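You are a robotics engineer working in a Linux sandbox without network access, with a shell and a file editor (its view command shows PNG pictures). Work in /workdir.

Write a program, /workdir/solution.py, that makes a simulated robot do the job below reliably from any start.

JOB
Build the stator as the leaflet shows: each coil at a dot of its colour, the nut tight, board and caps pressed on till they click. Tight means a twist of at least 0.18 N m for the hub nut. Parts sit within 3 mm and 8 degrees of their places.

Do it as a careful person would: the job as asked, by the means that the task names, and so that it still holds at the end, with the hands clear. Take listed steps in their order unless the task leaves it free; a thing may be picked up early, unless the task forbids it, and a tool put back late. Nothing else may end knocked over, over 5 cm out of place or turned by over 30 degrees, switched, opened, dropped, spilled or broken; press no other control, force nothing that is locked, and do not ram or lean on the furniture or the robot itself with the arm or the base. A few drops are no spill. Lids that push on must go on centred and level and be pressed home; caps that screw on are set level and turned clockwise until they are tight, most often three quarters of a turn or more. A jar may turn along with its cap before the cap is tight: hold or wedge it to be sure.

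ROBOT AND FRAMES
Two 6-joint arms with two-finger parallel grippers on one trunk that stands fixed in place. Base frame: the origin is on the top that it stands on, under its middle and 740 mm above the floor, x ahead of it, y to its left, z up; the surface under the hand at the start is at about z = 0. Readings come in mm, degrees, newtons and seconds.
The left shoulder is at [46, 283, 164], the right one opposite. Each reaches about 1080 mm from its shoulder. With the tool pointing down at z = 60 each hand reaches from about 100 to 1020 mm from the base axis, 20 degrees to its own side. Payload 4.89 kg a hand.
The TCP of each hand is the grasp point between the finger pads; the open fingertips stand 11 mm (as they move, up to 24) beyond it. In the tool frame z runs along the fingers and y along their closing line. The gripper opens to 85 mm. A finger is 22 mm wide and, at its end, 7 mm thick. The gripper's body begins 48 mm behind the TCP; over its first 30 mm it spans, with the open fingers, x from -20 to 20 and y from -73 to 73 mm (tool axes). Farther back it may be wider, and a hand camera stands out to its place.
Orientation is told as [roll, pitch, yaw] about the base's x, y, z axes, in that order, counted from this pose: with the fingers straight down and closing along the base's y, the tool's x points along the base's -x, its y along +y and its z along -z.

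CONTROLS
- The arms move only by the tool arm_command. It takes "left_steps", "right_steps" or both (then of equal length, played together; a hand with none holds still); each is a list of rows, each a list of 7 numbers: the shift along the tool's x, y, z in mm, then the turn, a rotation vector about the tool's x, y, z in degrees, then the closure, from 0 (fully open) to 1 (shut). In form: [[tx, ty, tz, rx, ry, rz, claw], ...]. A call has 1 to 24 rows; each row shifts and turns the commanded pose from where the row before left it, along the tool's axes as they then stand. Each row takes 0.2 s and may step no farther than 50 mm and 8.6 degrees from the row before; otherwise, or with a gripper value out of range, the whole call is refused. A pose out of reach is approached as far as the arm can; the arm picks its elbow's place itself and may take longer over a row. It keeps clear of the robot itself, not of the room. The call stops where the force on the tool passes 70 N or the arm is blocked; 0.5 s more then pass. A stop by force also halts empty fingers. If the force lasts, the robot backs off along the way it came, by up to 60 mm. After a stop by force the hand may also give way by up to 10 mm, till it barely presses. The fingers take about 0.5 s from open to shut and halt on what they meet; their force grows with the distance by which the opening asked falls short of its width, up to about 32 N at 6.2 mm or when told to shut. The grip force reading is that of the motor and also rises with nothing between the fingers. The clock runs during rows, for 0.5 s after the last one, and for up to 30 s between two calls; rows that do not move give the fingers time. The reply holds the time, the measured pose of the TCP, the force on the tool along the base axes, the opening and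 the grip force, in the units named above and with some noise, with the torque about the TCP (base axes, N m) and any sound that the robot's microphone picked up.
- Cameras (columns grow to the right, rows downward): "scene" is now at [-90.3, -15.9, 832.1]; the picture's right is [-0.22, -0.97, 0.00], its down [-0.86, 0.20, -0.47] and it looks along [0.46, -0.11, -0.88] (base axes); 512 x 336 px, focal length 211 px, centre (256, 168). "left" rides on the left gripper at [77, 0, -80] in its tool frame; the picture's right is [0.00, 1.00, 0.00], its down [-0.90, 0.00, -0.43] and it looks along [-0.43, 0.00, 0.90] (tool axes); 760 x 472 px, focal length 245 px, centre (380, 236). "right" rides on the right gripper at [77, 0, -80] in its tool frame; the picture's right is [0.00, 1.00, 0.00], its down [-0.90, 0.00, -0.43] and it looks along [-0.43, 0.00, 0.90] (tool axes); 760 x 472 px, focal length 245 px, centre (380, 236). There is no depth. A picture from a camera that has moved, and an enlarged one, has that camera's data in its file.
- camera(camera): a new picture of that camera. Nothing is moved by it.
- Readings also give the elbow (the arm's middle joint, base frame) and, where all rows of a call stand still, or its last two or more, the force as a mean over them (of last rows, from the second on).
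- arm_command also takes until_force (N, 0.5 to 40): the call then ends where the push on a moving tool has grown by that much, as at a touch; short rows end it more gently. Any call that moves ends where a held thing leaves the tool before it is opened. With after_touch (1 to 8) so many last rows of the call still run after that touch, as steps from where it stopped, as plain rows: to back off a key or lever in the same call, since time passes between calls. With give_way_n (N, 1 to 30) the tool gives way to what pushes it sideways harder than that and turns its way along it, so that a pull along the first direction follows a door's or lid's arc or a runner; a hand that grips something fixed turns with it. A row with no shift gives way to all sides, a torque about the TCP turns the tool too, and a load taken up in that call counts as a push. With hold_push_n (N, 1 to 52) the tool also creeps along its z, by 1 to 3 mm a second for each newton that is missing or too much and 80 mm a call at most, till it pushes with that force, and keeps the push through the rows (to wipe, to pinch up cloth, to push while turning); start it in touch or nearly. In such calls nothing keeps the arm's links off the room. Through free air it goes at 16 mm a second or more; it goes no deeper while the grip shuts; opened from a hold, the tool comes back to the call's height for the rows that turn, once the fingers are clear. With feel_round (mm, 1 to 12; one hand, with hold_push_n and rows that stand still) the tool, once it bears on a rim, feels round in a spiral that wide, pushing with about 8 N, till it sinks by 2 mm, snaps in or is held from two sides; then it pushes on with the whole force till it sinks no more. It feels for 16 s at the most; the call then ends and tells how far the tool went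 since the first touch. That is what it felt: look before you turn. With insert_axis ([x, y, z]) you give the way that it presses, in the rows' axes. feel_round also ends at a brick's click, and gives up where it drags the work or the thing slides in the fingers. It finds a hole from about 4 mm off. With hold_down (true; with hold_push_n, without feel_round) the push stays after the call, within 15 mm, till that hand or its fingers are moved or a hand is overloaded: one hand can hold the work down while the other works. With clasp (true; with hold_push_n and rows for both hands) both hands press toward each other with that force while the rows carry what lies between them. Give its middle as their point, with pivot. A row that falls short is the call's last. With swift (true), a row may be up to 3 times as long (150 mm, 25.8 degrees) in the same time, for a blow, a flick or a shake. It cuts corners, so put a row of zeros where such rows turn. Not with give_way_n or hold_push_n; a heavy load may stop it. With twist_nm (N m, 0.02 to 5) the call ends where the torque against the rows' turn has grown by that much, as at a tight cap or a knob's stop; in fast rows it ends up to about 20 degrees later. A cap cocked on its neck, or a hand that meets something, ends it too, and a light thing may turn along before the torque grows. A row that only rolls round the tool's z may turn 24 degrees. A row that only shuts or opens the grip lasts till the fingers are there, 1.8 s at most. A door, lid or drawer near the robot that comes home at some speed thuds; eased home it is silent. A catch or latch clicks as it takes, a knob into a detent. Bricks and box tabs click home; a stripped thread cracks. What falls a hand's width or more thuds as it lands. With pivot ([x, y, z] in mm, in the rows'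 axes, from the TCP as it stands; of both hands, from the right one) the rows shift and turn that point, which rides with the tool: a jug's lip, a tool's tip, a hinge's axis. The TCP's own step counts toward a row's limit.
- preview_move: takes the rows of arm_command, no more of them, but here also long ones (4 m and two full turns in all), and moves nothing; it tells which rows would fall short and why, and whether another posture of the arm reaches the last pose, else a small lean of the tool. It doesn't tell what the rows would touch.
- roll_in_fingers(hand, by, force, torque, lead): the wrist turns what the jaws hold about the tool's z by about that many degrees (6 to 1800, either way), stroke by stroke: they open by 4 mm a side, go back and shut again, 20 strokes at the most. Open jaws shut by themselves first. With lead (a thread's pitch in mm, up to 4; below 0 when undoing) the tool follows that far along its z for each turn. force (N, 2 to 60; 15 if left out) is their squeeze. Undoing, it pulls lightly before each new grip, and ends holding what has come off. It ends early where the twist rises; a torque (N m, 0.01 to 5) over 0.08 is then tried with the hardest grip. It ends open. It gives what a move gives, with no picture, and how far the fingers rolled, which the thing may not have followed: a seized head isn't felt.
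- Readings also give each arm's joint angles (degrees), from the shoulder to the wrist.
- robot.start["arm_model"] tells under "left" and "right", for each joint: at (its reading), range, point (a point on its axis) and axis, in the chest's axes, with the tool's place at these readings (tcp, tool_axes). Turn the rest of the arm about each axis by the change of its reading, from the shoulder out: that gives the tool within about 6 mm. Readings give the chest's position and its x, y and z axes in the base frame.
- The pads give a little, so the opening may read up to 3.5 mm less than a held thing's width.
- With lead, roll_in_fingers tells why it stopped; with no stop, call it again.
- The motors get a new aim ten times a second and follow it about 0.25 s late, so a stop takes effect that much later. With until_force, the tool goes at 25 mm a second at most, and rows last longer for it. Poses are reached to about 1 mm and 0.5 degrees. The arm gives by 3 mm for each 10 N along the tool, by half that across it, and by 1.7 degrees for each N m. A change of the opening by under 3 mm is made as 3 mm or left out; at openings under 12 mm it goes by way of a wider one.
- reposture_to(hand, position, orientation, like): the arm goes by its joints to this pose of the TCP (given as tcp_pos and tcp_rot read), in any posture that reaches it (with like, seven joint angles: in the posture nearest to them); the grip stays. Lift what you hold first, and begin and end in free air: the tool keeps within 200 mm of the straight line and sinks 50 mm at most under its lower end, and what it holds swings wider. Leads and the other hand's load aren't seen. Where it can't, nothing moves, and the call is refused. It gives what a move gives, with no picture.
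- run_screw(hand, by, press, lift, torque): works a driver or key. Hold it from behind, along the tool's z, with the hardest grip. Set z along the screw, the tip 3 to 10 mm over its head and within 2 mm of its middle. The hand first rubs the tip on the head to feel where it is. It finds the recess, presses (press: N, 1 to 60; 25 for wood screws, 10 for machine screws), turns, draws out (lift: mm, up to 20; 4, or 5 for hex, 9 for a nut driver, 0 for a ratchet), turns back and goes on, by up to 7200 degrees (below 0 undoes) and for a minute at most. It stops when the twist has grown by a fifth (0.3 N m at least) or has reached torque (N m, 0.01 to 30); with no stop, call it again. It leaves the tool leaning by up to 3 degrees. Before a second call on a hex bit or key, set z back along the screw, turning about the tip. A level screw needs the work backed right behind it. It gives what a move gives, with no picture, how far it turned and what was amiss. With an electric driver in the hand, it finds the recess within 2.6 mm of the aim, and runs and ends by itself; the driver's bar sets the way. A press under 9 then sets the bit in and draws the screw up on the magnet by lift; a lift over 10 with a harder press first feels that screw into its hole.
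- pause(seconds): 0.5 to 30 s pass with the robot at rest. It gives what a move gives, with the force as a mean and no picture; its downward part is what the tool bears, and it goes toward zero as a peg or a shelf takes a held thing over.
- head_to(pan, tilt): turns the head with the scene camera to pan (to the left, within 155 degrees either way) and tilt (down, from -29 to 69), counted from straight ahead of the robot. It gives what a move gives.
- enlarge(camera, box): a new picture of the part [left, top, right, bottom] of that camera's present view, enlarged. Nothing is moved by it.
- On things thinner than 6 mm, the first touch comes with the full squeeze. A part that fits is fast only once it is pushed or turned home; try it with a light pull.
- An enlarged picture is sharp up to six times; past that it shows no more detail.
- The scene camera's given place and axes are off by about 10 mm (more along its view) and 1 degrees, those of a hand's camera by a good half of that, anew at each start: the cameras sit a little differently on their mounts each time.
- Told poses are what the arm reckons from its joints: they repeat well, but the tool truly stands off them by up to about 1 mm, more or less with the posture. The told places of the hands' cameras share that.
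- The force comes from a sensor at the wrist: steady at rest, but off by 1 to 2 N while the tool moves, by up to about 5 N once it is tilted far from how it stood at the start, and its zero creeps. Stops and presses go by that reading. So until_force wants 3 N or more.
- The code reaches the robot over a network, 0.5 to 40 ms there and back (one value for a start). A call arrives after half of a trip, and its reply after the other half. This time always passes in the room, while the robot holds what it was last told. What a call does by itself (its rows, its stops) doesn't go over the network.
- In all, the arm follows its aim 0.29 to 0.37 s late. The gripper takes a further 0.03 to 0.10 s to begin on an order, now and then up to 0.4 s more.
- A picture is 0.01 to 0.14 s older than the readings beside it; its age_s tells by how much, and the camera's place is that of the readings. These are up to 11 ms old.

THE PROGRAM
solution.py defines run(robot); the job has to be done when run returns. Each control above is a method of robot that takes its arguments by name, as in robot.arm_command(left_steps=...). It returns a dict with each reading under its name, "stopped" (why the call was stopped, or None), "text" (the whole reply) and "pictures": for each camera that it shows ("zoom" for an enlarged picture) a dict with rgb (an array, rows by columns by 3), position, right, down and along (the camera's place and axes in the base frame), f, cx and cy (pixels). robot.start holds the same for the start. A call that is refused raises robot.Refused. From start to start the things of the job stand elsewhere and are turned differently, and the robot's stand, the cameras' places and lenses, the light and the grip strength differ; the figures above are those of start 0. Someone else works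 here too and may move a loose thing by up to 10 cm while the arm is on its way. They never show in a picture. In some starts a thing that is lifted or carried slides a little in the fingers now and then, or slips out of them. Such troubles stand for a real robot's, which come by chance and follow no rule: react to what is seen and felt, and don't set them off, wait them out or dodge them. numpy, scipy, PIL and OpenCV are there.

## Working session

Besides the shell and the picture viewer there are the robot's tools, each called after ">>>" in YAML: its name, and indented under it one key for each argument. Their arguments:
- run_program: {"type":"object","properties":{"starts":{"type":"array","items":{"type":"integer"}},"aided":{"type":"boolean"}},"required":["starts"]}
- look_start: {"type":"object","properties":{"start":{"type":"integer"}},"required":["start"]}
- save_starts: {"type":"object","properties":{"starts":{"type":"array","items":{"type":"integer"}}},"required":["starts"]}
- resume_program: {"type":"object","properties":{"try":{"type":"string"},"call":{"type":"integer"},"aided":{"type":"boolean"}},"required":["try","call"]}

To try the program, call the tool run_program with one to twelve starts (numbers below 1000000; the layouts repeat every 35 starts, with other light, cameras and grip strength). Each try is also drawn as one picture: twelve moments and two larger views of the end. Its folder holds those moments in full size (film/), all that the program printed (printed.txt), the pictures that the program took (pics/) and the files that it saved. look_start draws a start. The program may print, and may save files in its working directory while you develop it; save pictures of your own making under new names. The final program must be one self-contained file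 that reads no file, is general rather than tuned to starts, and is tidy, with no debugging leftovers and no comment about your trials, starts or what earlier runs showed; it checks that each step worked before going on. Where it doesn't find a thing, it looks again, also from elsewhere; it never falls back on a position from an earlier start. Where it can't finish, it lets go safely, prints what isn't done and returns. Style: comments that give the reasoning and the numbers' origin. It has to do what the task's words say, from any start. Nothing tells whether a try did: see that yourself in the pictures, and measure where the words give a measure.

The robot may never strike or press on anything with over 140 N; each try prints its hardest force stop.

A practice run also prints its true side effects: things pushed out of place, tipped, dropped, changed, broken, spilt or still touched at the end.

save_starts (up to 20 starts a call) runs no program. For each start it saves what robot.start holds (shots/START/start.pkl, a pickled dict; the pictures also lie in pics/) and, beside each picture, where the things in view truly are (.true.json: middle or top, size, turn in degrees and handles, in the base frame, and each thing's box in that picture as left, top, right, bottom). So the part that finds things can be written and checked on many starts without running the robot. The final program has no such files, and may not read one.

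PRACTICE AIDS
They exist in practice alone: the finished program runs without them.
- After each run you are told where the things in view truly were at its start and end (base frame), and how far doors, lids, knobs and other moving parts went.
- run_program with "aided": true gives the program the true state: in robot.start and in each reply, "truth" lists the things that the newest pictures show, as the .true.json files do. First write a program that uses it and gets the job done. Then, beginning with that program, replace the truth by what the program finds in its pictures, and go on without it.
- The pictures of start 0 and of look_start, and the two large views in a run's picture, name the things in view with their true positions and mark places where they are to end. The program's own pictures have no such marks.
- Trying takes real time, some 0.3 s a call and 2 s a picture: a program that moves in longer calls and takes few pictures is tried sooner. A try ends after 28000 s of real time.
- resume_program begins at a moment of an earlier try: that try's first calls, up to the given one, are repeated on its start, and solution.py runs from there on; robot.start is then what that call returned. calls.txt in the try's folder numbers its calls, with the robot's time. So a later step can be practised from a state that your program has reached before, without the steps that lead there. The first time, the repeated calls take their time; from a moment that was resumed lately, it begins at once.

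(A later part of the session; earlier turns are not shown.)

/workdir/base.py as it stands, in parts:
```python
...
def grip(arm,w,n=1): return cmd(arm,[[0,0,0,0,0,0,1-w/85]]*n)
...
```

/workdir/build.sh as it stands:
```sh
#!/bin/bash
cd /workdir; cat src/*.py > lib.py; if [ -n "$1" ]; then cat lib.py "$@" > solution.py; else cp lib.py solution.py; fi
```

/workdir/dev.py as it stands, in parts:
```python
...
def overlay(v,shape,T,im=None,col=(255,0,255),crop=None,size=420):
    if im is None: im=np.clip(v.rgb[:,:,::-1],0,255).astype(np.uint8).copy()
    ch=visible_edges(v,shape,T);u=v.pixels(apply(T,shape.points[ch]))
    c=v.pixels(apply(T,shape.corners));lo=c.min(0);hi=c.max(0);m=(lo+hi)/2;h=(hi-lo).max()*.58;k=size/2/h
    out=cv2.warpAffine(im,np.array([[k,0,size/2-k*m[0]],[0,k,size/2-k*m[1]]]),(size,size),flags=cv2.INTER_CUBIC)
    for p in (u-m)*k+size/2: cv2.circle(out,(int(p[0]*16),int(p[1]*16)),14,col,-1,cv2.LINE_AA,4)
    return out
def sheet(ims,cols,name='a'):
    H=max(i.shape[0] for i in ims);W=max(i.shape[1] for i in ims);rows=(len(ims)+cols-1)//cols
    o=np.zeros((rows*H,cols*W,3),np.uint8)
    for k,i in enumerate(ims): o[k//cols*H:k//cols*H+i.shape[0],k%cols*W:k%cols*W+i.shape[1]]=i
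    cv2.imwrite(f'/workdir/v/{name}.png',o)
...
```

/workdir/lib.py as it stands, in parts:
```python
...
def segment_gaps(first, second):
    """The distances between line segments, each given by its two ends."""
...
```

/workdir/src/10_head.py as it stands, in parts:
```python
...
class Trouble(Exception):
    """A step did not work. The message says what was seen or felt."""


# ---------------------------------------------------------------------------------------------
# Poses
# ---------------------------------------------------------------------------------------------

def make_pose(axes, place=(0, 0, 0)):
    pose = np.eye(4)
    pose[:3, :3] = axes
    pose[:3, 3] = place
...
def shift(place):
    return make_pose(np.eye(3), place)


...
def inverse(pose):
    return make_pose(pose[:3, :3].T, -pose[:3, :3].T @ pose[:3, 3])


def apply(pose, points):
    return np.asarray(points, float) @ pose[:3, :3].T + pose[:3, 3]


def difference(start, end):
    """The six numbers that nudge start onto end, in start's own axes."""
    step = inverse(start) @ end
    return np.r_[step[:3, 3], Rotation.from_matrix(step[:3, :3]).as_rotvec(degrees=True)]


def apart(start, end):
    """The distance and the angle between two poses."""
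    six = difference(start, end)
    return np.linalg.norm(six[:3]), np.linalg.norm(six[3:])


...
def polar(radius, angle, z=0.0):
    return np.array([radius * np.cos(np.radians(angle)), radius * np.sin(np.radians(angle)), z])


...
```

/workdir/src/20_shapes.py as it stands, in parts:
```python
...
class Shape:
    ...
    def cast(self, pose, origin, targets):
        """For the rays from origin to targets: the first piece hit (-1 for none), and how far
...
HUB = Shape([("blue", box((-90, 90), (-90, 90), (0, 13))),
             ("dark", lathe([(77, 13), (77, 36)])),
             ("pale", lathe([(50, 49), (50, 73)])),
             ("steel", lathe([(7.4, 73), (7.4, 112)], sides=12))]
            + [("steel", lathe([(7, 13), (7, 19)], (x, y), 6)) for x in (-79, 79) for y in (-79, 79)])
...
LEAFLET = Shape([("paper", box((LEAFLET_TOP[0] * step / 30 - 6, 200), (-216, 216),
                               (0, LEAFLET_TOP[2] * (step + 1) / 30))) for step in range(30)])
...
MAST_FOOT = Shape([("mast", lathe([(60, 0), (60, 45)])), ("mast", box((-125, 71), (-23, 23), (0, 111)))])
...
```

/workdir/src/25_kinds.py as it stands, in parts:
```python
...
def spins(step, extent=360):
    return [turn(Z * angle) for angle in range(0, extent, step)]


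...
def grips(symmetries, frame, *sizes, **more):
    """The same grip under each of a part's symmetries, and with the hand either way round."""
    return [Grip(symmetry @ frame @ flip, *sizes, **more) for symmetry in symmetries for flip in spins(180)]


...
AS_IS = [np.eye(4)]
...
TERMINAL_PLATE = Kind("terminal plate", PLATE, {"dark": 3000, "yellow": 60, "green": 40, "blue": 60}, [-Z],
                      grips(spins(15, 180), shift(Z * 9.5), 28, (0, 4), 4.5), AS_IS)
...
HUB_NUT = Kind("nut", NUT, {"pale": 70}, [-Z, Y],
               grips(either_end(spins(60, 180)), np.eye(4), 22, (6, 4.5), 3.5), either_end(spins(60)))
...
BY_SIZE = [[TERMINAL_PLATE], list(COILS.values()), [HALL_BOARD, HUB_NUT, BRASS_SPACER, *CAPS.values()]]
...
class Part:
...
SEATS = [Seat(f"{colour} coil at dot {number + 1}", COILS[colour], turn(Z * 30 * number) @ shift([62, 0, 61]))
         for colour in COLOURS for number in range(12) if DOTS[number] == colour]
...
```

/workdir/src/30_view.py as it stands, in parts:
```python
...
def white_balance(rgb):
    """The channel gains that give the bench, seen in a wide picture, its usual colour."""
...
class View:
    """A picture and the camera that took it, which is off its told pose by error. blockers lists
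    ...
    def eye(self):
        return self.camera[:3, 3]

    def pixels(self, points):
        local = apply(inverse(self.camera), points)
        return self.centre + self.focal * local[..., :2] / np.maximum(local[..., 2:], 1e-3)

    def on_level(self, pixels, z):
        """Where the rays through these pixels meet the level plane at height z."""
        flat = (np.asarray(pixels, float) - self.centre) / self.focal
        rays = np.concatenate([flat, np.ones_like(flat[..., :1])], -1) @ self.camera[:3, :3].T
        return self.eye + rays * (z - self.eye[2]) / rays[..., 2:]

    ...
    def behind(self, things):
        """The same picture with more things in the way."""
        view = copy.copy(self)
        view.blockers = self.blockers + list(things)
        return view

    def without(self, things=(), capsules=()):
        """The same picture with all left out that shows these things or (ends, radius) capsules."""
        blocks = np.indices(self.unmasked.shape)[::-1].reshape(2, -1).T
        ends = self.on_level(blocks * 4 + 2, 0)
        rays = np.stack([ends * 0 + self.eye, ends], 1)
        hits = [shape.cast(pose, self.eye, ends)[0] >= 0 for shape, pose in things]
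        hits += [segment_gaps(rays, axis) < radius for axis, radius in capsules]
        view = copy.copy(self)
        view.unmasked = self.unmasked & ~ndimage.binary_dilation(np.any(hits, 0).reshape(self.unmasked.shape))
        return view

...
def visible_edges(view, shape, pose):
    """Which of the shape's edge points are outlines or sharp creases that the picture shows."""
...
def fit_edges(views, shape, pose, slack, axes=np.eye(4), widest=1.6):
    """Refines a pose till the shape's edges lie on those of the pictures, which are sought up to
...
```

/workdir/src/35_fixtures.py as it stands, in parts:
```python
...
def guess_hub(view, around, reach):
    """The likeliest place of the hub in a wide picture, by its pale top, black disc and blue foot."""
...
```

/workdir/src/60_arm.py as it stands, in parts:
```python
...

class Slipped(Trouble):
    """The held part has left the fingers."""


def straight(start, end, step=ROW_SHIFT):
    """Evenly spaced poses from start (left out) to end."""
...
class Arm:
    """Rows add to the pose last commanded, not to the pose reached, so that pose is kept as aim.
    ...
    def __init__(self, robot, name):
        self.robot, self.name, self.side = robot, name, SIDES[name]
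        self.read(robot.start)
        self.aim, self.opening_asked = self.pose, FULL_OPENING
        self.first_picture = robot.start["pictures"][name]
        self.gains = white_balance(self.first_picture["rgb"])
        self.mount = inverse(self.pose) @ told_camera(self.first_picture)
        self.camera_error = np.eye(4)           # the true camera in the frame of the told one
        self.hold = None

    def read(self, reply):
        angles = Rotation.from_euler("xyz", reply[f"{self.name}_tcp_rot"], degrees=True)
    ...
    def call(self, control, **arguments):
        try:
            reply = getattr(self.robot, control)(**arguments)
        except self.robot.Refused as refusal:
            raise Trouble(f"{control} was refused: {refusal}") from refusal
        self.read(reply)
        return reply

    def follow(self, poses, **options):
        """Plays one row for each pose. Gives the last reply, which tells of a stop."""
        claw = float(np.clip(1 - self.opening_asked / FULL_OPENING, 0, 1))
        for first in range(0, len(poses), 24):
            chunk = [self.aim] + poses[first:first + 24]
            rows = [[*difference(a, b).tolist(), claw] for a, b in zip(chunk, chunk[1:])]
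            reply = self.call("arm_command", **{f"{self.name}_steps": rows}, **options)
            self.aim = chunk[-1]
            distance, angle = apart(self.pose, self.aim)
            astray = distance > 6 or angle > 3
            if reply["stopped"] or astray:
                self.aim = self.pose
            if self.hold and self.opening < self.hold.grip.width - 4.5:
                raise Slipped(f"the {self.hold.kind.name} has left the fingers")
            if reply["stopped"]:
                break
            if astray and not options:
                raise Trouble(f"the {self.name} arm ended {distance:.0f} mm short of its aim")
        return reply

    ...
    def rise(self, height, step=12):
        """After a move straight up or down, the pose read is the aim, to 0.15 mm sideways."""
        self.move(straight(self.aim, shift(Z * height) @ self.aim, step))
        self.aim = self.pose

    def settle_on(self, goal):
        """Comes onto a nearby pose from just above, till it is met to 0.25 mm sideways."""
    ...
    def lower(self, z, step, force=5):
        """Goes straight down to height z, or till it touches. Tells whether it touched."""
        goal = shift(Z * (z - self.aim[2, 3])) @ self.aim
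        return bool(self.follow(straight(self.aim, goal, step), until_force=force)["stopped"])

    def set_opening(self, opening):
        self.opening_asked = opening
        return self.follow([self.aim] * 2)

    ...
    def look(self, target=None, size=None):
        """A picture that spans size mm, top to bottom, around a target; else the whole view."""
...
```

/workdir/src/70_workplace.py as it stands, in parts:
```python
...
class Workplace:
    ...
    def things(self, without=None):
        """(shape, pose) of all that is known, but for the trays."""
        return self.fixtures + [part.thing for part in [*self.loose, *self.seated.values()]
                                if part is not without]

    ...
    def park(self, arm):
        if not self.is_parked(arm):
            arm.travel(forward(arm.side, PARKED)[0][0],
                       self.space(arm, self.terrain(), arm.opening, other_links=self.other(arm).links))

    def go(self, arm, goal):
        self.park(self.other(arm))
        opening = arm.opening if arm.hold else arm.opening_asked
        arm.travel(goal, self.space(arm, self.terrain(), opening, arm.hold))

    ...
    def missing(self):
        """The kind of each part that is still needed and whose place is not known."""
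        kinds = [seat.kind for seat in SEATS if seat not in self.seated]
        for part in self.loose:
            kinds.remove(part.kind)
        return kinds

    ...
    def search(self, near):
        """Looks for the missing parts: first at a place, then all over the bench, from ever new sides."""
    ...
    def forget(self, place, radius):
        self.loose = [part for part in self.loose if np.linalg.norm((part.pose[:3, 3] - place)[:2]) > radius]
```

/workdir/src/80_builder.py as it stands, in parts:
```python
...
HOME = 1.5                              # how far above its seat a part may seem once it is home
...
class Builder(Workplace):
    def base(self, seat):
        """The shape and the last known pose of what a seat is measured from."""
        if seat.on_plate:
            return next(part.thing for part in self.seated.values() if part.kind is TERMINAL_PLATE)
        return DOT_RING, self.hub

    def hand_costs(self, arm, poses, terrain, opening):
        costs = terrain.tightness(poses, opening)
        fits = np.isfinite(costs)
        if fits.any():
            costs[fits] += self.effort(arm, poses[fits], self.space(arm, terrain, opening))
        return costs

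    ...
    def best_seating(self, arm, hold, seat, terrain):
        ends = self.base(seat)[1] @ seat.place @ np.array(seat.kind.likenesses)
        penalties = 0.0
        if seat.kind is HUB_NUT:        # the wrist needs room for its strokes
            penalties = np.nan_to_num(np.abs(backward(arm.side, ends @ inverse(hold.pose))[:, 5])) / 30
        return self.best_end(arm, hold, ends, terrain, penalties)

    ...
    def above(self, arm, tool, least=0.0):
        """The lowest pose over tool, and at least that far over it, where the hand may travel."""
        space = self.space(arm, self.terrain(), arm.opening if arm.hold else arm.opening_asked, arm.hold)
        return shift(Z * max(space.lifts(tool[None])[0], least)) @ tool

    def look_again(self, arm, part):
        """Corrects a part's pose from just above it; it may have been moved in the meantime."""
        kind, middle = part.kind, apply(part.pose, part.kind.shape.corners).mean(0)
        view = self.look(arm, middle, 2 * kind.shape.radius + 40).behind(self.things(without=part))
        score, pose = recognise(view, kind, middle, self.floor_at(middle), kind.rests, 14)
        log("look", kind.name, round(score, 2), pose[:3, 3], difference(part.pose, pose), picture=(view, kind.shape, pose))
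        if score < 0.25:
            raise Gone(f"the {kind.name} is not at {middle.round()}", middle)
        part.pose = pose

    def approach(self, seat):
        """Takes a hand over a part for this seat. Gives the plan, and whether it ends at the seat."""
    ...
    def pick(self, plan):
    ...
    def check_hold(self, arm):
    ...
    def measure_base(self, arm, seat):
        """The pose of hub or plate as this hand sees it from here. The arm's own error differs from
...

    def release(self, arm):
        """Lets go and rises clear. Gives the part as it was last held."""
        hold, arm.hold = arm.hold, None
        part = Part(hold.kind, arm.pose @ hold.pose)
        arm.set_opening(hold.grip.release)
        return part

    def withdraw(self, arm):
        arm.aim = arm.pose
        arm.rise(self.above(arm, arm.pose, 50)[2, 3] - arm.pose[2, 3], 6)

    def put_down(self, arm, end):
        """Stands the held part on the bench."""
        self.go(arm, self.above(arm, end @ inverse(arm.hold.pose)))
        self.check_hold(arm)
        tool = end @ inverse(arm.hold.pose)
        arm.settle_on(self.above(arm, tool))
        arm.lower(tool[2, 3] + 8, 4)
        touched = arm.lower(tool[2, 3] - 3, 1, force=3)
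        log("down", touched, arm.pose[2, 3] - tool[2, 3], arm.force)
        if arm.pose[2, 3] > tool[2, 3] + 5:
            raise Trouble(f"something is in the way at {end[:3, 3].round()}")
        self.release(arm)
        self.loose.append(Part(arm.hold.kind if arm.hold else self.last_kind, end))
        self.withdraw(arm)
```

```bash
cd /workdir && python - <<'EOF'
p='src/10_head.py';s=open(p).read()
s=s.replace('''    """A step did not work. The message says what was seen or felt."""
''','''    """A step did not work. The message says what was seen or felt."""


class Lost(Trouble):
    """A part is not where it was thought to be; place tells where to look for it."""

    def __init__(self, message, place):
        super().__init__(message)
        self.place = place
''')
open(p,'w').write(s)
p='src/60_arm.py';s=open(p).read()
s=s.replace('''class Slipped(Trouble):
    """The held part has left the fingers."""


''','')
s=s.replace('''            if reply["stopped"] or astray:
                self.aim = self.pose
            if self.hold and self.opening < self.hold.grip.width - 4.5:
                raise Slipped(f"the {self.hold.kind.name} has left the fingers")
''','''            if reply["stopped"] or astray or "hold_push_n" in options:
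                self.aim = self.pose
            if self.hold and self.opening < self.hold.grip.width - 4.5:
                name, self.hold = self.hold.kind.name, None
                raise Lost(f"the {name} has left the fingers", self.pose[:3, 3])
''')
s=s.replace('''        self.hold = None

    def read''','''        self.hold, self.heard = None, ""

    def read''')
s=s.replace('''        self.read(reply)
        return reply
''','''        self.read(reply)
        self.heard += str(reply.get("heard") or "")
        return reply
''')
open(p,'w').write(s)
p='src/80_builder.py';s=open(p).read()
s=s.replace('raise Gone(','raise Lost(')
s=s[:s.index('    def release(self, arm):')]+'''    def withdraw(self, arm):
        """Rises slowly, straight up, till the hand is clear."""
        arm.aim = arm.pose
        arm.rise(self.above(arm, arm.pose, 50)[2, 3] - arm.pose[2, 3], 6)

    def let_go(self, arm):
        opening, arm.hold = arm.hold.grip.release, None
        arm.set_opening(opening)

    def put_down(self, arm, end):
        """Stands the held part on the bench."""
        kind = arm.hold.kind
        self.go(arm, self.above(arm, end @ inverse(arm.hold.pose)))
        self.check_hold(arm)
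        tool = end @ inverse(arm.hold.pose)
        arm.settle_on(self.above(arm, tool))
        arm.lower(tool[2, 3] + 6, 4) or arm.lower(tool[2, 3] - 3, 1, force=3)
        log("down", arm.pose[2, 3] - tool[2, 3], arm.force)
        if arm.pose[2, 3] > tool[2, 3] + 4:
            raise Trouble(f"something is in the way at {end[:3, 3].round()}")
        self.let_go(arm)
        self.loose.append(Part(kind, end))
        self.withdraw(arm)

    def line_up(self, arm, seat):
        """Brings the held part right over its seat. Gives the part's pose in that seat."""
        terrain = self.terrain()
        cost, end = self.best_seating(arm, arm.hold, seat, terrain)
        if not np.isfinite(cost):
            raise Trouble(f"the {seat.name} cannot be put in as it is held")
        place = inverse(self.base(seat)[1]) @ end
        stance = self.above(arm, end @ inverse(arm.hold.pose))
        if seat.kind is TERMINAL_PLATE:         # right under it, the dots would be hidden
            stances = np.array([self.above(arm, stance @ shift(polar(90, angle))) for angle in range(90, 271, 30)])
            stance = stances[(self.hand_costs(arm, stances, terrain, arm.opening) + stances[:, 2, 3] / 20
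                              + np.abs(np.linspace(-1, 1, 7))).argmin()]
        self.go(arm, stance)
        self.check_hold(arm)
        end = self.measure_base(arm, seat) @ place
        arm.settle_on(self.above(arm, end @ inverse(arm.hold.pose)))
        return end

    def feel_down(self, arm, seat, z):
        """Lowers the tool toward height z till the part rests on its seat or its catch. Where it
        lands on a rim instead, the hand feels round for the way in."""
        for _ in range(3):
            arm.lower(z - 3, 2)
            log("touch", arm.pose[2, 3] - z, arm.force, arm.heard)
            if arm.pose[2, 3] < z + seat.catch + HOME:
                return
            reply = arm.follow([arm.aim] * 3, hold_push_n=8, feel_round=3)
            log("felt", arm.pose[2, 3] - z, arm.force, reply["text"][:300])
        raise Trouble(f"the {seat.name} stops {arm.pose[2, 3] - z:.0f} mm above its seat")

    def press(self, arm, seat, z):
        """Pushes harder and harder till it clicks; such fits take up to 45 N."""
        for push in (20, 35, 50):
            if "snap" not in arm.heard:
                arm.follow([arm.aim] * 8, hold_push_n=push)
                log("press", push, arm.pose[2, 3] - z, arm.force, arm.heard)
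        if "snap" not in arm.heard:
            raise Trouble(f"the {seat.name} did not click")

    def tighten(self, arm, z):
        """Runs the nut down its thread, about six turns of 2 mm, and tightens it with some margin."""
        arm.hold = None
        for _ in range(5):
            reply = arm.call("roll_in_fingers", hand=arm.name, by=1800, force=25, torque=0.3, lead=2)
            arm.aim, arm.opening_asked = arm.pose, arm.opening
            log("roll", arm.pose[2, 3] - z, reply["stopped"], reply["text"][:300])
            if reply["stopped"]:
                break
        if "torque asked" not in str(reply["stopped"]):
            raise Trouble("the nut does not come tight")

    def confirm(self, arm, seat, end):
        """The part as a picture shows it in its seat; None if it is not there."""
        shape = seat.kind.shape
        view = self.look(arm, apply(end, shape.corners).mean(0), 2.4 * shape.radius).behind(self.things())
        pose, share = max((fit_edges([view], shape, end @ spin, [1, 1, 1, 1, 1, 4])
                           for spin in (spins(10, 60) if seat.kind is HUB_NUT else AS_IS)), key=lambda fit: fit[1])
        log("confirm", round(share, 2), difference(end, pose), picture=(view, shape, pose))
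        return Part(seat.kind, pose) if share > 0.4 and apart(end, pose)[0] < 2.5 else None

    def put_in(self, arm, seat):
        end = self.line_up(arm, seat)
        z, arm.heard = (end @ inverse(arm.hold.pose))[2, 3], ""
        self.feel_down(arm, seat, z)
        if seat.kind is HUB_NUT:
            self.tighten(arm, z)
        else:
            if seat.catch:
                self.press(arm, seat, z)
            self.let_go(arm)
        self.withdraw(arm)
        part = self.confirm(arm, seat, end)
        if part is None:
            raise Lost(f"the {seat.name} is not seen in its seat", end[:3, 3])
        self.seated[seat] = part

    def fill(self, seat):
        """Gets a part into its seat, and starts anew from what it finds after any trouble."""
        near = self.hub[:3, 3]
        for _ in range(10):
            try:
                if self.missing():
                    self.search(near)
                if not any(part.kind is seat.kind for part in self.loose):
                    break
                plan, final = self.approach(seat)
                self.pick(plan)
                if final:
                    return self.put_in(plan.arm, seat)
                self.put_down(plan.arm, plan.end)
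            except Trouble as trouble:
                print(trouble)
                log("trouble", fatal=True)
                if isinstance(trouble, Lost):
                    near = trouble.place
                    self.forget(near, 120)
        raise Trouble(f"the {seat.name} could not be put in")


def run(robot):
    builder = Builder(robot)
    try:
        builder.set_up()
        builder.survey()
        for seat in SEATS:
            builder.fill(seat)
    except Trouble as trouble:
        print(f"Stopped: {trouble}")
    for arm in builder.arms:
        builder.park(arm)
'''
open(p,'w').write(s)
EOF
cat > x_dev.py <<'EOF'


# ---- development harness ----
import pickle,time,os
np.set_printoptions(suppress=True,precision=2,linewidth=200)
try: exec(open('/workdir/x_opts.py').read())
except FileNotFoundError: pass
ALLK={k.name:k for g in BY_SIZE for k in g}
class Counted:
    def __init__(s,r,n): s._r=r;s.n=n;s.start=r.start;s.Refused=r.Refused;s.clock=0;s.truth=None
    def __getattr__(s,name):
        f=getattr(s._r,name)
        def g(**k):
            s.n+=1;r=f(**k);s.clock=r.get('clock',s.clock)
            if r.get('truth'): s.truth=r['truth']
            st=r.get('stopped')
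            if (st and 'as much as was asked' not in st and 'torque asked' not in st) or (r.get('heard') and 'snap' not in str(r.get('heard'))): print(f'   [{s.n}] {name} stopped={st} heard={r.get("heard")}')
            return r
        return g
G={}
class Abort(Exception): pass
def _overlay(v,shape,T,size=300):
    im=np.clip(v.rgb[:,:,::-1],0,255).astype(np.uint8).copy()
    ch=visible_edges(v,shape,T);u=v.pixels(apply(T,shape.points[ch]))
    c=v.pixels(apply(T,shape.corners));lo=c.min(0);hi=c.max(0);m=(lo+hi)/2;h=(hi-lo).max()*.62;k=size/2/h
    out=cv2.warpAffine(im,np.array([[k,0,size/2-k*m[0]],[0,k,size/2-k*m[1]]]),(size,size),flags=cv2.INTER_AREA)
    for p in (u-m)*k+size/2: cv2.circle(out,(int(p[0]*16),int(p[1]*16)),10,(255,0,255),-1,cv2.LINE_AA,4)
    return out
def log(*a,picture=None,fatal=False):
    r=G['r'];f=lambda x:f'{x:.2f}' if isinstance(x,float) else str(x)
    print(f'[{r.n} {r.clock:.0f}s {time.time()-G["t"]:.0f}r]',*map(f,a))
    if picture:
        os.makedirs('fits',exist_ok=True);o=_overlay(*picture);t=f'{r.n} {a[0]} {a[1]} {a[2] if a[0]=="look" else ""}'
        cv2.putText(o,t,(4,14),0,.45,(0,0,0),3);cv2.putText(o,t,(4,14),0,.45,(255,255,255),1);cv2.imwrite(f'fits/{r.n:04d}_{a[0]}.png',o)
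        v=picture[0];pickle.dump(dict(rgb=v.rgb.astype(np.float16),told=v.told,camera=v.camera,focal=v.focal,centre=v.centre,level=v.bench_level,unmasked=v.unmasked,pose=picture[2],what=a[:2],
            arms=[(x.pose,x.opening,x.hold and (x.hold.kind.name,x.hold.kind.grips.index(x.hold.grip),x.hold.pose)) for x in G['b'].arms],state=_state(G['b'],False)),open(f'fits/{r.n:04d}_{a[0]}.pkl','wb')) if globals().get('KEEP') else None
    if fatal and globals().get('STOP_ON_TROUBLE'): raise Abort()
def _state(b,full=True):
    d=dict(n=G['r'].n,hub=b.hub,leaflet=b.leaflet,trays=b.trays,spots=b.spots,loose=[(p.kind.name,p.pose) for p in b.loose],seated=[(SEATS.index(s),p.pose) for s,p in b.seated.items()])
    if full: d.update(ground=cv2.imencode('.png',b.ground.astype(np.uint16))[1],arms=[{k:v for k,v in a.__dict__.items() if k not in('robot','hold')} for a in b.arms])
    return d
def _restore(b,d):
    b.hub,b.leaflet,b.trays,b.spots=d['hub'],d['leaflet'],d['trays'],d['spots']
    b.ground=cv2.imdecode(d['ground'],-1).astype(np.int16);b.fixtures=[(MAST_FOOT,np.eye(4)),(HUB,b.hub),(LEAFLET,b.leaflet)]
    b.loose=[Part(ALLK[n],T) for n,T in d['loose']];b.seated={SEATS[i]:Part(SEATS[i].kind,T) for i,T in d['seated']}
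_Builder=Builder;_run=run
class Builder(_Builder):
    def __init__(s,robot):
        G['b']=s
        if G['d']:
            Arm.__init__=lambda a,robot,name:a.__dict__.update(G['d']['arms'][name=='right'],robot=robot,hold=None)
        super().__init__(robot)
        if G['d']: _restore(s,G['d'])
    def set_up(s):
        if not G['d']: super().set_up()
    def survey(s):
        if not G['d'] or G.get('begun'): super().survey()
    def fill(s,seat):
        G['begun']=True
        if seat in s.seated: return
        i=SEATS.index(seat);os.makedirs('states',exist_ok=True);pickle.dump(_state(s),open(f'states/{i}.pkl','wb'))
        if i>=globals().get('UNTIL',99): raise Abort()
        log('=== seat',i,seat.name);super().fill(seat)
def run(robot):
    G['d']=pickle.load(open(RESUME,'rb')) if globals().get('RESUME') else None
    G['t']=time.time();G['r']=Counted(robot,G['d']['n'] if G['d'] else 0)
    try: _run(G['r'])
    except Abort: print('aborted')
    log('end')
EOF
cat > x_opts.py <<'EOF'
KEEP=True;STOP_ON_TROUBLE=True;RESUME=None;UNTIL=99
EOF
./build.sh x_dev.py; python -c "import solution"; python - <<'EOF'
from dev import *
bad=0
for s in range(37):
    d=pickle.load(open(f'shots/{s}/start.pkl','rb'));h=d['pictures']['scene'];v=View(h,white_balance(h['rgb']))
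    g=guess_hub(v,v.on_level(v.centre,50),450);print(s,g[:2,3].round(),end='; ')
EOF
```

```text
0 [ 331. -138.]; 1 [173. -56.]; 2 [ 360. -145.]; 3 [350. -40.]; 4 [354. -61.]; 5 [358. -53.]; 6 [340. -47.]; 7 [342.  55.]; 8 [338. -90.]; 9 [362.  80.]; 10 [136.  32.]; 11 [ 360. -123.]; 12 [349. -57.]; 13 [ 355. -161.]; 14 [144.  34.]; 15 [ 362. -142.]; 16 [ 366. -151.]; 17 [356. -54.]; 18 [343. -21.]; 19 [ 351. -147.]; 20 [366.  61.]; 21 [ 361. -111.]; 22 [350. -44.]; 23 [ 368. -136.]; 24 [356.  12.]; 25 [ 377. -160.]; 26 [ 362. -145.]; 27 [ 360. -102.]; 28 [295.  15.]; 29 [346.  60.]; 30 [362.  -5.]; 31 [361. -99.]; 32 [129.  50.]; 33 [340. -57.]; 34 [ 351. -152.]; 35 [ 355. -140.]; 36 [153. -54.]; 
```

```bash
cd /workdir && python - <<'EOF'
from dev import *
ims=[]
for s in (28,24,0,14):
    d=pickle.load(open(f'shots/{s}/start.pkl','rb'));h=d['pictures']['scene'];v=View(h,white_balance(h['rgb']))
    g=guess_hub(v,v.on_level(v.centre,50),450);ims.append(overlay(v,HUB,g))
sheet(ims,4)
EOF
```

```text
(no output)
```

View /workdir/v/a.png

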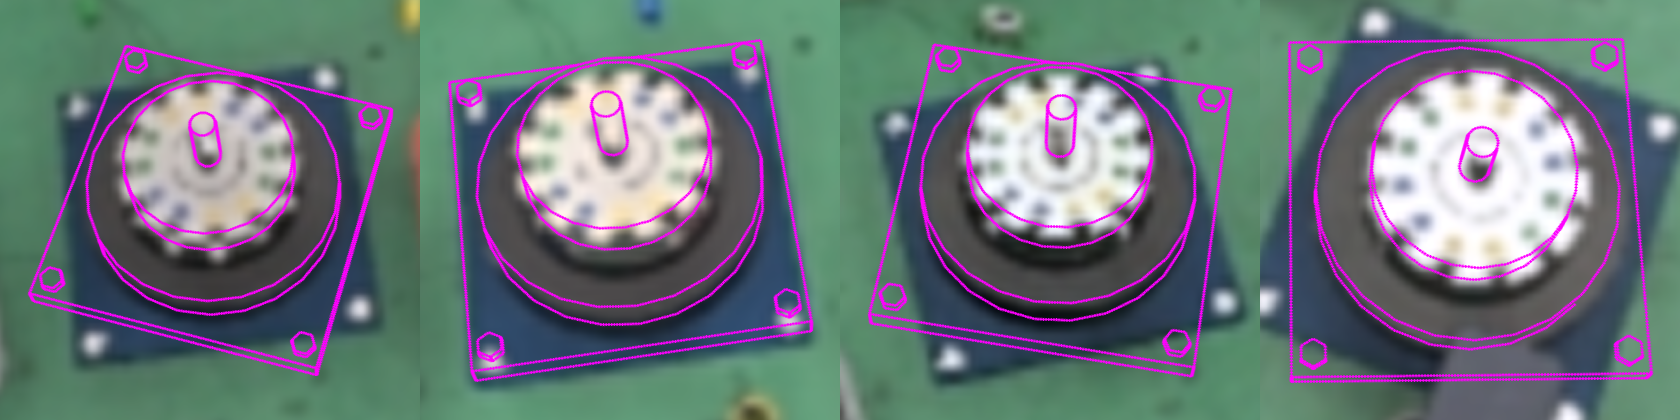

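>>> run_program:
  starts: [0]
  aided: true

```text
start 0: the program crashed; ended at 156 s after 58 calls; force stops 0; side effects: none; picture: runs/017_start0/film.png
truly, at the start (base frame, mm): yellow coil segment middle [163.0, 179.0, 28.0], turned -178.0 degrees; yellow coil segment middle [308.0, -331.0, 28.0], turned -177.0 degrees; green coil segment middle [243.0, 116.0, 28.0], turned -175.0 degrees; green coil segment middle [236.0, -402.0, 28.0], turned 179.0 degrees; blue coil segment middle [175.0, 39.0, 28.0], turned -172.0 degrees; blue coil segment middle [311.0, -471.0, 28.0], turned -178.0 degrees; yellow coil segment middle [249.0, 46.0, 28.0], turned -176.0 degrees; green coil segment middle [237.0, 185.0, 28.0], turned -173.0 degrees; green coil segment middle [235.0, -332.0, 28.0], turned -179.0 degrees; blue coil segment middle [169.0, 109.0, 28.0], turned -177.0 degrees; blue coil segment middle [310.0, -400.0, 28.0], turned -176.0 degrees; terminal plate middle [401.0, 38.0, 7.0], turned 14.0 degrees; hall board middle [487.0, -138.0, 7.0], turned -28.0 degrees; yellow terminal cap middle [519.0, -428.0, 7.0], turned 63.0 degrees; green terminal cap middle [508.0, -251.0, 11.0], turned -66.0 degrees; blue terminal cap middle [390.0, -359.0, 7.0], turned 99.0 degrees
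truly, at the end (base frame, mm): yellow coil segment middle [163.0, 179.0, 28.0], turned -178.0 degrees; yellow coil segment middle [308.0, -331.0, 28.0], turned -177.0 degrees; green coil segment middle [243.0, 116.0, 28.0], turned -175.0 degrees; green coil segment middle [236.0, -402.0, 28.0], turned 179.0 degrees; blue coil segment middle [175.0, 39.0, 28.0], turned -172.0 degrees; blue coil segment middle [311.0, -471.0, 28.0], turned -178.0 degrees; yellow coil segment middle [249.0, 46.0, 28.0], turned -176.0 degrees; green coil segment middle [237.0, 185.0, 28.0], turned -173.0 degrees; green coil segment middle [235.0, -332.0, 28.0], turned -179.0 degrees; blue coil segment middle [169.0, 109.0, 28.0], turned -177.0 degrees; blue coil segment middle [310.0, -400.0, 28.0], turned -176.0 degrees; terminal plate middle [401.0, 38.0, 7.0], turned 14.0 degrees; brass spacer middle [180.0, -100.0, 6.0], turned -165.0 degrees; hall board middle [487.0, -138.0, 7.0], turned -28.0 degrees; yellow terminal cap middle [519.0, -428.0, 7.0], turned 63.0 degrees; green terminal cap middle [508.0, -251.0, 11.0], turned -66.0 degrees
[17 41s 30r] right [ 2.96  2.71 -3.6  -0.2  -0.27 -0.14] [ 349.65 -140.  ] 179.92 0.05
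[34 93s 63r] left [-0.25 -3.35  2.6  -0.   -0.02  0.07] [ 349.71 -139.92] -179.97 0.08
[34 93s 63r] leaflet [540.21 -90.92] 0.60 0.71 key -179.97
Traceback (most recent call last):
  File "solution.py", line 1900, in run
    try: _run(G['r'])
         ~~~~^^^^^^^^
  File "solution.py", line 1827, in run
    builder.survey()
    ~~~~~~~~~~~~~~^^
  File "solution.py", line 1890, in survey
    if not G['d'] or G.get('begun'): super().survey()
                                     ~~~~~~~~~~~~~~^^
  File "solution.py", line 1499, in survey
    sightings = [sighting for view in views for sighting in self.sightings(view, False)]
                                                            ~~~~~~~~~~~~~~^^^^^^^^^^^^^
  File "solution.py", line 1488, in sightings
    return [sighting for sighting in spot_parts(view, kinds, self.floor_at, any_way)
                                     ~~~~~~~~~~^^^^^^^^^^^^^^^^^^^^^^^^^^^^^^^^^^^^^
  File "solution.py", line 857, in spot_parts
    view = view.without([part.thing for _, score, part in sightings if score > 0.25])
  File "solution.py", line 553, in without
    view.unmasked = self.unmasked & ~ndimage.binary_dilation(np.any(hits, 0).reshape(self.unmasked.shape))
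                                                             ~~~~~~~~~~~~~~~~~~~~~~~^^^^^^^^^^^^^^^^^^^^^
ValueError: cannot reshape array of size 1 into shape (119,191)
```

```bash
cd /workdir && python - <<'EOF'
p='src/30_view.py';s=open(p).read()
old=s[s.index('        hits = [shape.cast'):s.index('        return view\n\n    def colours_at')]
s=s.replace(old,'''        hit = np.zeros(len(ends), bool)
        for shape, pose in things:
            hit |= shape.cast(pose, self.eye, ends)[0] >= 0
        for axis, radius in capsules:
            hit |= segment_gaps(rays, axis) < radius
        view = copy.copy(self)
        view.unmasked = self.unmasked & ~ndimage.binary_dilation(hit.reshape(self.unmasked.shape))
''')
open(p,'w').write(s)
EOF
./build.sh x_dev.py; wc -l src/*; ls runs/017_start0 runs/017_start0/pics | head -50; head -5 runs/017_start0/calls.txt | cut -c1-200
```

```text
  101 src/10_head.py
    4 src/15_log.py
  172 src/20_shapes.py
  163 src/25_kinds.py
  239 src/30_view.py
  128 src/35_fixtures.py
   80 src/37_parts.py
  130 src/40_body.py
  146 src/50_room.py
  134 src/60_arm.py
  227 src/70_workplace.py
  312 src/80_builder.py
 1836 total
runs/017_start0:
calls.txt
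film
film.png
pics
printed.txt
solution.py

runs/017_start0/pics:
000_left.json
000_left.png
000_right.json
000_right.png
000_scene.json
000_scene.png
006_zoom.json
006_zoom.png
010_zoom.json
010_zoom.png
013_zoom.json
013_zoom.png
014_right.json
014_right.png
016_zoom.json
016_zoom.png
019_zoom.json
019_zoom.png
020_right.json
020_right.png
023_zoom.json
023_zoom.png
035_zoom.json
035_zoom.png
038_zoom.json
038_zoom.png
039_left.json
039_left.png
042_zoom.json
042_zoom.png
045_zoom.json
045_zoom.png
046_left.json
046_left.png
049_zoom.json
049_zoom.png
052_zoom.json
052_zoom.png
054_zoom.json
054_zoom.png
057_zoom.json
1 5.9 s arm_command
2 10.4 s arm_command
3 14.3 s arm_command
4 14.3 s enlarge
5 20.3 s arm_command
```

>>> run_program:
  starts: [0]
  aided: true

```text
start 0: the program ran to its end; ended at 531 s after 210 calls; force stops 0; side effects: seg green is still touched; picture: runs/018_start0/film.png
truly, at the start (base frame, mm): yellow coil segment middle [163.0, 179.0, 28.0], turned -178.0 degrees; yellow coil segment middle [308.0, -331.0, 28.0], turned -177.0 degrees; green coil segment middle [243.0, 116.0, 28.0], turned -175.0 degrees; green coil segment middle [236.0, -402.0, 28.0], turned 179.0 degrees; blue coil segment middle [175.0, 39.0, 28.0], turned -172.0 degrees; blue coil segment middle [311.0, -471.0, 28.0], turned -178.0 degrees; yellow coil segment middle [249.0, 46.0, 28.0], turned -176.0 degrees; green coil segment middle [237.0, 185.0, 28.0], turned -173.0 degrees; green coil segment middle [235.0, -332.0, 28.0], turned -179.0 degrees; blue coil segment middle [169.0, 109.0, 28.0], turned -177.0 degrees; blue coil segment middle [310.0, -400.0, 28.0], turned -176.0 degrees; terminal plate middle [401.0, 38.0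, 7.0], turned 14.0 degrees; hall board middle [487.0, -138.0, 7.0], turned -28.0 degrees; yellow terminal cap middle [519.0, -428.0, 7.0], turned 63.0 degrees; green terminal cap middle [508.0, -251.0, 11.0], turned -66.0 degrees; blue terminal cap middle [390.0, -359.0, 7.0], turned 99.0 degrees
truly, at the end (base frame, mm): yellow coil segment middle [412.0, -139.0, 61.0], turned 0.0 degrees; yellow coil segment middle [288.0, -141.0, 61.0], turned 180.0 degrees; green coil segment middle [320.0, -194.0, 61.0], turned -120.0 degrees; green coil segment middle [236.0, -402.0, 28.0], turned 179.0 degrees; blue coil segment middle [175.0, 39.0, 28.0], turned -172.0 degrees; blue coil segment middle [311.0, -471.0, 28.0], turned -178.0 degrees; yellow coil segment middle [297.0, -171.0, 61.0], turned -150.0 degrees; yellow coil segment middle [403.0, -109.0, 61.0], turned 31.0 degrees; green coil segment middle [350.0, -202.0, 61.0], turned -90.0 degrees; green coil segment middle [381.0, -87.0, 126.0], turned 60.0 degrees; blue coil segment middle [169.0, 109.0, 28.0], turned -177.0 degrees; blue coil segment middle [310.0, -400.0, 28.0], turned -176.0 degrees; terminal plate middle [401.0, 38.0, 7.0], turned 14.0 degrees; brass spacer middle [180.0, -100.0, 6.0], turned -165.0 degrees; hall board middle [487.0, -138.0, 7.0], turned -28.0 degrees; yellow terminal cap middle [519.0, -428.0, 7.0], turned 63.0 degrees
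3 -0.39 -0.12]
[108 289s 226r] base 1.00 [ 349.63 -140.18    0.16] [ 0.12  0.28  0.16  0.   -0.07  0.3 ]
[113 302s 236r] touch -0.06 [ 0.3 -0.2  0.8] 
[116 306s 239r] confirm 0.96 [ 0.11  0.44 -0.03  0.04  0.3  -0.07]
[116 306s 239r] === seat 3 yellow coil at dot 8
[118 312s 244r] look yellow coil 0.66 [ 236.89 -472.19   28.22] [-0.46  0.7   0.33 -0.03  0.11  0.25]
[124 325s 252r] grip right 36.50 [-0.   -0.04 -0.9  -0.29 -0.37 -0.17] [ 0.8 -0.8 -0.2]
[126 329s 256r] hold 0.92 [ 0.3   0.18 -0.03] [ 0.05  0.15 -0.1 ]
[131 342s 268r] down 0.35 [ 0.3 -0.5  0.2]
[136 353s 275r] look yellow coil 0.70 [ 268.45 -619.7    23.89] [ 1.31 -0.2  -0.01 -0.   -0.06  0.01]
[142 365s 282r] grip right 22.00 [ 0.1  -0.54 -0.42 -0.06  0.3   0.11] [ 0.3 -0.3  0.3]
[145 375s 292r] hold 0.95 [-0.47  0.33 -0.71] [-0.5  -0.27  0.23]
[146 375s 293r] base 1.00 [ 349.61 -139.86    0.32] [ 0.15 -0.04  0.32 -0.05 -0.09  0.45]
[149 386s 302r] touch 0.01 [ 0.4 -0.2  1.2] 
[152 390s 305r] confirm 0.97 [-0.35  0.65  0.14  0.06  0.28  0.28]
[152 390s 305r] === seat 4 green coil at dot 3
[154 395s 309r] look green coil 0.67 [242.6  115.68  27.83] [-0.68  0.49 -0.06 -0.07  0.05 -4.49]
[160 407s 317r] grip right 22.00 [-0.04  0.29  0.52 -0.36  0.03 -0.35] [ 0.5 -0.5  0.6]
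[163 414s 324r] hold 0.93 [-0.03  0.15 -0.33] [ 0.36 -0.02 -0.05]
[164 414s 326r] base 1.00 [ 349.76 -140.04    0.44] [ 0.    0.14  0.44 -0.09 -0.05  0.46]
[169 428s 339r] touch -0.23 [ 0.  -0.1  0.3] 
[172 433s 342r] confirm 0.95 [-0.24  0.2  -0.39 -0.02  0.24 -0.55]
[172 433s 342r] === seat 5 green coil at dot 4
[174 438s 346r] look green coil 0.67 [236.27 185.67  27.82] [-0.38  0.1  -0.06  0.01 -0.   -0.14]
[180 451s 354r] grip right 22.00 [-0.06 -0.27  0.91 -0.29 -0.48  0.26] [0.6 0.2 0.4]
[183 458s 362r] hold 0.93 [ 0.46 -0.11  0.2 ] [ 0.22  0.41 -0.08]
[184 458s 363r] base 1.00 [ 349.57 -139.82    0.33] [ 0.19 -0.07  0.33 -0.08 -0.07  0.46]
[189 473s 379r] touch -0.44 [0.9 0.2 0.6] 
[192 477s 383r] confirm 0.96 [-0.11 -0.48 -0.13 -0.03  0.27 -0.4 ]
[192 477s 383r] === seat 6 green coil at dot 9
[200 510s 406r] look green coil 0.72 [ 234.24 -331.88   27.76] [-0.48  0.07 -0.12 -0.1   0.01 -0.02]
[206 522s 415r] grip left 22.00 [-0.45  0.23 -0.04 -0.03  0.23  0.06] [-0.3  0.   0.2]
[209 531s 425r] hold 0.93 [ 0.09 -0.14  0.79] [ 0.02 -0.3  -0.11]
[210 531s 426r] base 0.00 [ 349.76 -139.9     0.  ] [0. 0. 0. 0. 0. 0.]
the place for the green coil at dot 9 is not in sight
[210 531s 426r] trouble
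aborted
[210 531s 426r] end
```

```bash
cd /workdir && head -42 runs/018_start0/printed.txt | cut -c1-900; cat > fits.py <<'EOF'
import sys,glob,cv2
from dev import sheet
run=sys.argv[1];pat=sys.argv[2] if len(sys.argv)>2 else '';lo=int(sys.argv[3]) if len(sys.argv)>3 else 0;hi=int(sys.argv[4]) if len(sys.argv)>4 else 99999
fs=[f for f in sorted(glob.glob(f'runs/{run}/fits/*.png')) if any(p in f.split('/')[-1] for p in pat.split(',')) and lo<=int(f.split('/')[-1][:4])<=hi]
sheet([cv2.imread(f) for f in fs[-24:]],6 if len(fs)>4 else len(fs))
EOF
python fits.py 018_start0 '' 108
```

```text
[17 41s 29r] right [ 2.99  2.81 -3.59 -0.17 -0.28 -0.15] [ 349.65 -140.05] 179.92 0.04
[34 93s 64r] left [-0.2  -3.41  2.48 -0.02 -0.04  0.1 ] [ 349.76 -139.9 ] 179.99 0.06
[34 93s 64r] leaflet [540.1  -91.24] 0.80 0.71 key 179.99
[58 156s 131r] trays [(array([201.76, 112.1 ]), np.float64(96.00000000000001)), (array([ 273.76, -403.9 ]), np.float64(92.0))] 306
[58 156s 131r] parts [('terminal plate', array([400.,  38.]), np.float64(0.72)), ('yellow coil', array([162., 179.]), np.float64(0.64)), ('yellow coil', array([248.,  46.]), np.float64(0.62)), ('green coil', array([236., 186.]), np.float64(0.54)), ('green coil', array([242., 116.]), np.float64(0.46)), ('blue coil', array([168., 110.]), np.float64(0.52)), ('blue coil', array([174.,  40.]), np.float64(0.57)), ('spacer', array([179., -99.]), np.float64(0.77)), ('yellow coil', array([ 236., -471.]), np.float64(0.22)), ('green coil', array([ 235., -402.]), np.float64(0.43)), ('green coil', array([ 234., -332.]), np.float64(0.47)), ('blue coil', array([ 309., -400.]), np.float64(0.29)), ('green cap', array([ 507., -250.]), np.float64(0.92)), ('yellow coil', array([ 308., -330.]), np.float64(0.57)), ('hall board', array([ 486., -138.]),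 np.float64(0.35)), ('nut', array([ 619., -393.]), np.float
[58 156s 131r] === seat 0 yellow coil at dot 1
[61 190s 149r] look yellow coil 0.78 [ 308.17 -330.2    27.87] [-0.51 -0.02 -0.05 -0.05 -0.04 -0.62]
[67 202s 156r] grip right 22.00 [-0.44  0.33  0.36 -0.06  0.22 -0.15] [-0.3 -0.5 -0.2]
[69 207s 162r] hold 0.98 [-0.15  0.   -0.42] [-0.08 -0.33  0.05]
[70 207s 163r] base 1.00 [ 349.82 -139.91    0.21] [-0.06  0.01  0.21 -0.06 -0.02 -0.09]
[75 220s 174r] touch 0.06 [ 0.3 -0.2  0.9] 
[78 224s 177r] confirm 0.98 [ 0.57  0.5  -0.04  0.01  0.19  0.  ]
[78 224s 177r] === seat 1 yellow coil at dot 2
[80 228s 180r] look yellow coil 0.77 [248.56  45.93  27.81] [-0.34  0.45 -0.09 -0.05 -0.02  0.15]
[86 241s 187r] grip right 22.00 [-0.33 -0.08 -0.8   0.04 -0.26 -0.44] [ 0.8 -0.7  0.4]
[88 245s 192r] hold 0.96 [-0.04  0.17 -0.05] [-0.02  0.23  0.17]
[89 245s 193r] base 0.99 [ 349.45 -140.08    0.14] [ 0.3   0.19  0.14 -0.07 -0.03  0.27]
[93 258s 202r] touch -0.27 [ 0.  -0.4  0.3] 
[96 262s 205r] confirm 0.96 [-0.7  -0.12  0.16 -0.01  0.22 -0.12]
[96 262s 205r] === seat 2 yellow coil at dot 7
[98 267s 209r] look yellow coil 0.73 [162.77 178.93  27.86] [-0.68  0.54 -0.05  0.03 -0.13  0.35]
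[104 280s 216r] grip right 22.00 [-0.04 -0.16  0.75  0.13 -0.19 -0.  ] [ 0.4 -0.3  0.1]
[107 289s 225r] hold 0.93 [-0.02 -0.16  4.84] [ 0.03 -0.39 -0.12]
[108 289s 226r] base 1.00 [ 349.63 -140.18    0.16] [ 0.12  0.28  0.16  0.   -0.07  0.3 ]
[113 302s 236r] touch -0.06 [ 0.3 -0.2  0.8] 
[116 306s 239r] confirm 0.96 [ 0.11  0.44 -0.03  0.04  0.3  -0.07]
[116 306s 239r] === seat 3 yellow coil at dot 8
[118 312s 244r] look yellow coil 0.66 [ 236.89 -472.19   28.22] [-0.46  0.7   0.33 -0.03  0.11  0.25]
[124 325s 252r] grip right 36.50 [-0.   -0.04 -0.9  -0.29 -0.37 -0.17] [ 0.8 -0.8 -0.2]
[126 329s 256r] hold 0.92 [ 0.3   0.18 -0.03] [ 0.05  0.15 -0.1 ]
[131 342s 268r] down 0.35 [ 0.3 -0.5  0.2]
[136 353s 275r] look yellow coil 0.70 [ 268.45 -619.7    23.89] [ 1.31 -0.2  -0.01 -0.   -0.06  0.01]
[142 365s 282r] grip right 22.00 [ 0.1  -0.54 -0.42 -0.06  0.3   0.11] [ 0.3 -0.3  0.3]
[145 375s 292r] hold 0.95 [-0.47  0.33 -0.71] [-0.5  -0.27  0.23]
[146 375s 293r] base 1.00 [ 349.61 -139.86    0.32] [ 0.15 -0.04  0.32 -0.05 -0.09  0.45]
[149 386s 302r] touch 0.01 [ 0.4 -0.2  1.2] 
[152 390s 305r] confirm 0.97 [-0.35  0.65  0.14  0.06  0.28  0.28]
[152 390s 305r] === seat 4 green coil at dot 3
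[154 395s 309r] look green coil 0.67 [242.6  115.68  27.83] [-0.68  0.49 -0.06 -0.07  0.05 -4.49]
[160 407s 317r] grip right 22.00 [-0.04  0.29  0.52 -0.36  0.03 -0.35] [ 0.5 -0.5  0.6]
[163 414s 324r] hold 0.93 [-0.03  0.15 -0.33] [ 0.36 -0.02 -0.05]
[164 414s 326r] base 1.00 [ 349.76 -140.04    0.44] [ 0.    0.14  0.44 -0.09 -0.05  0.46]
```

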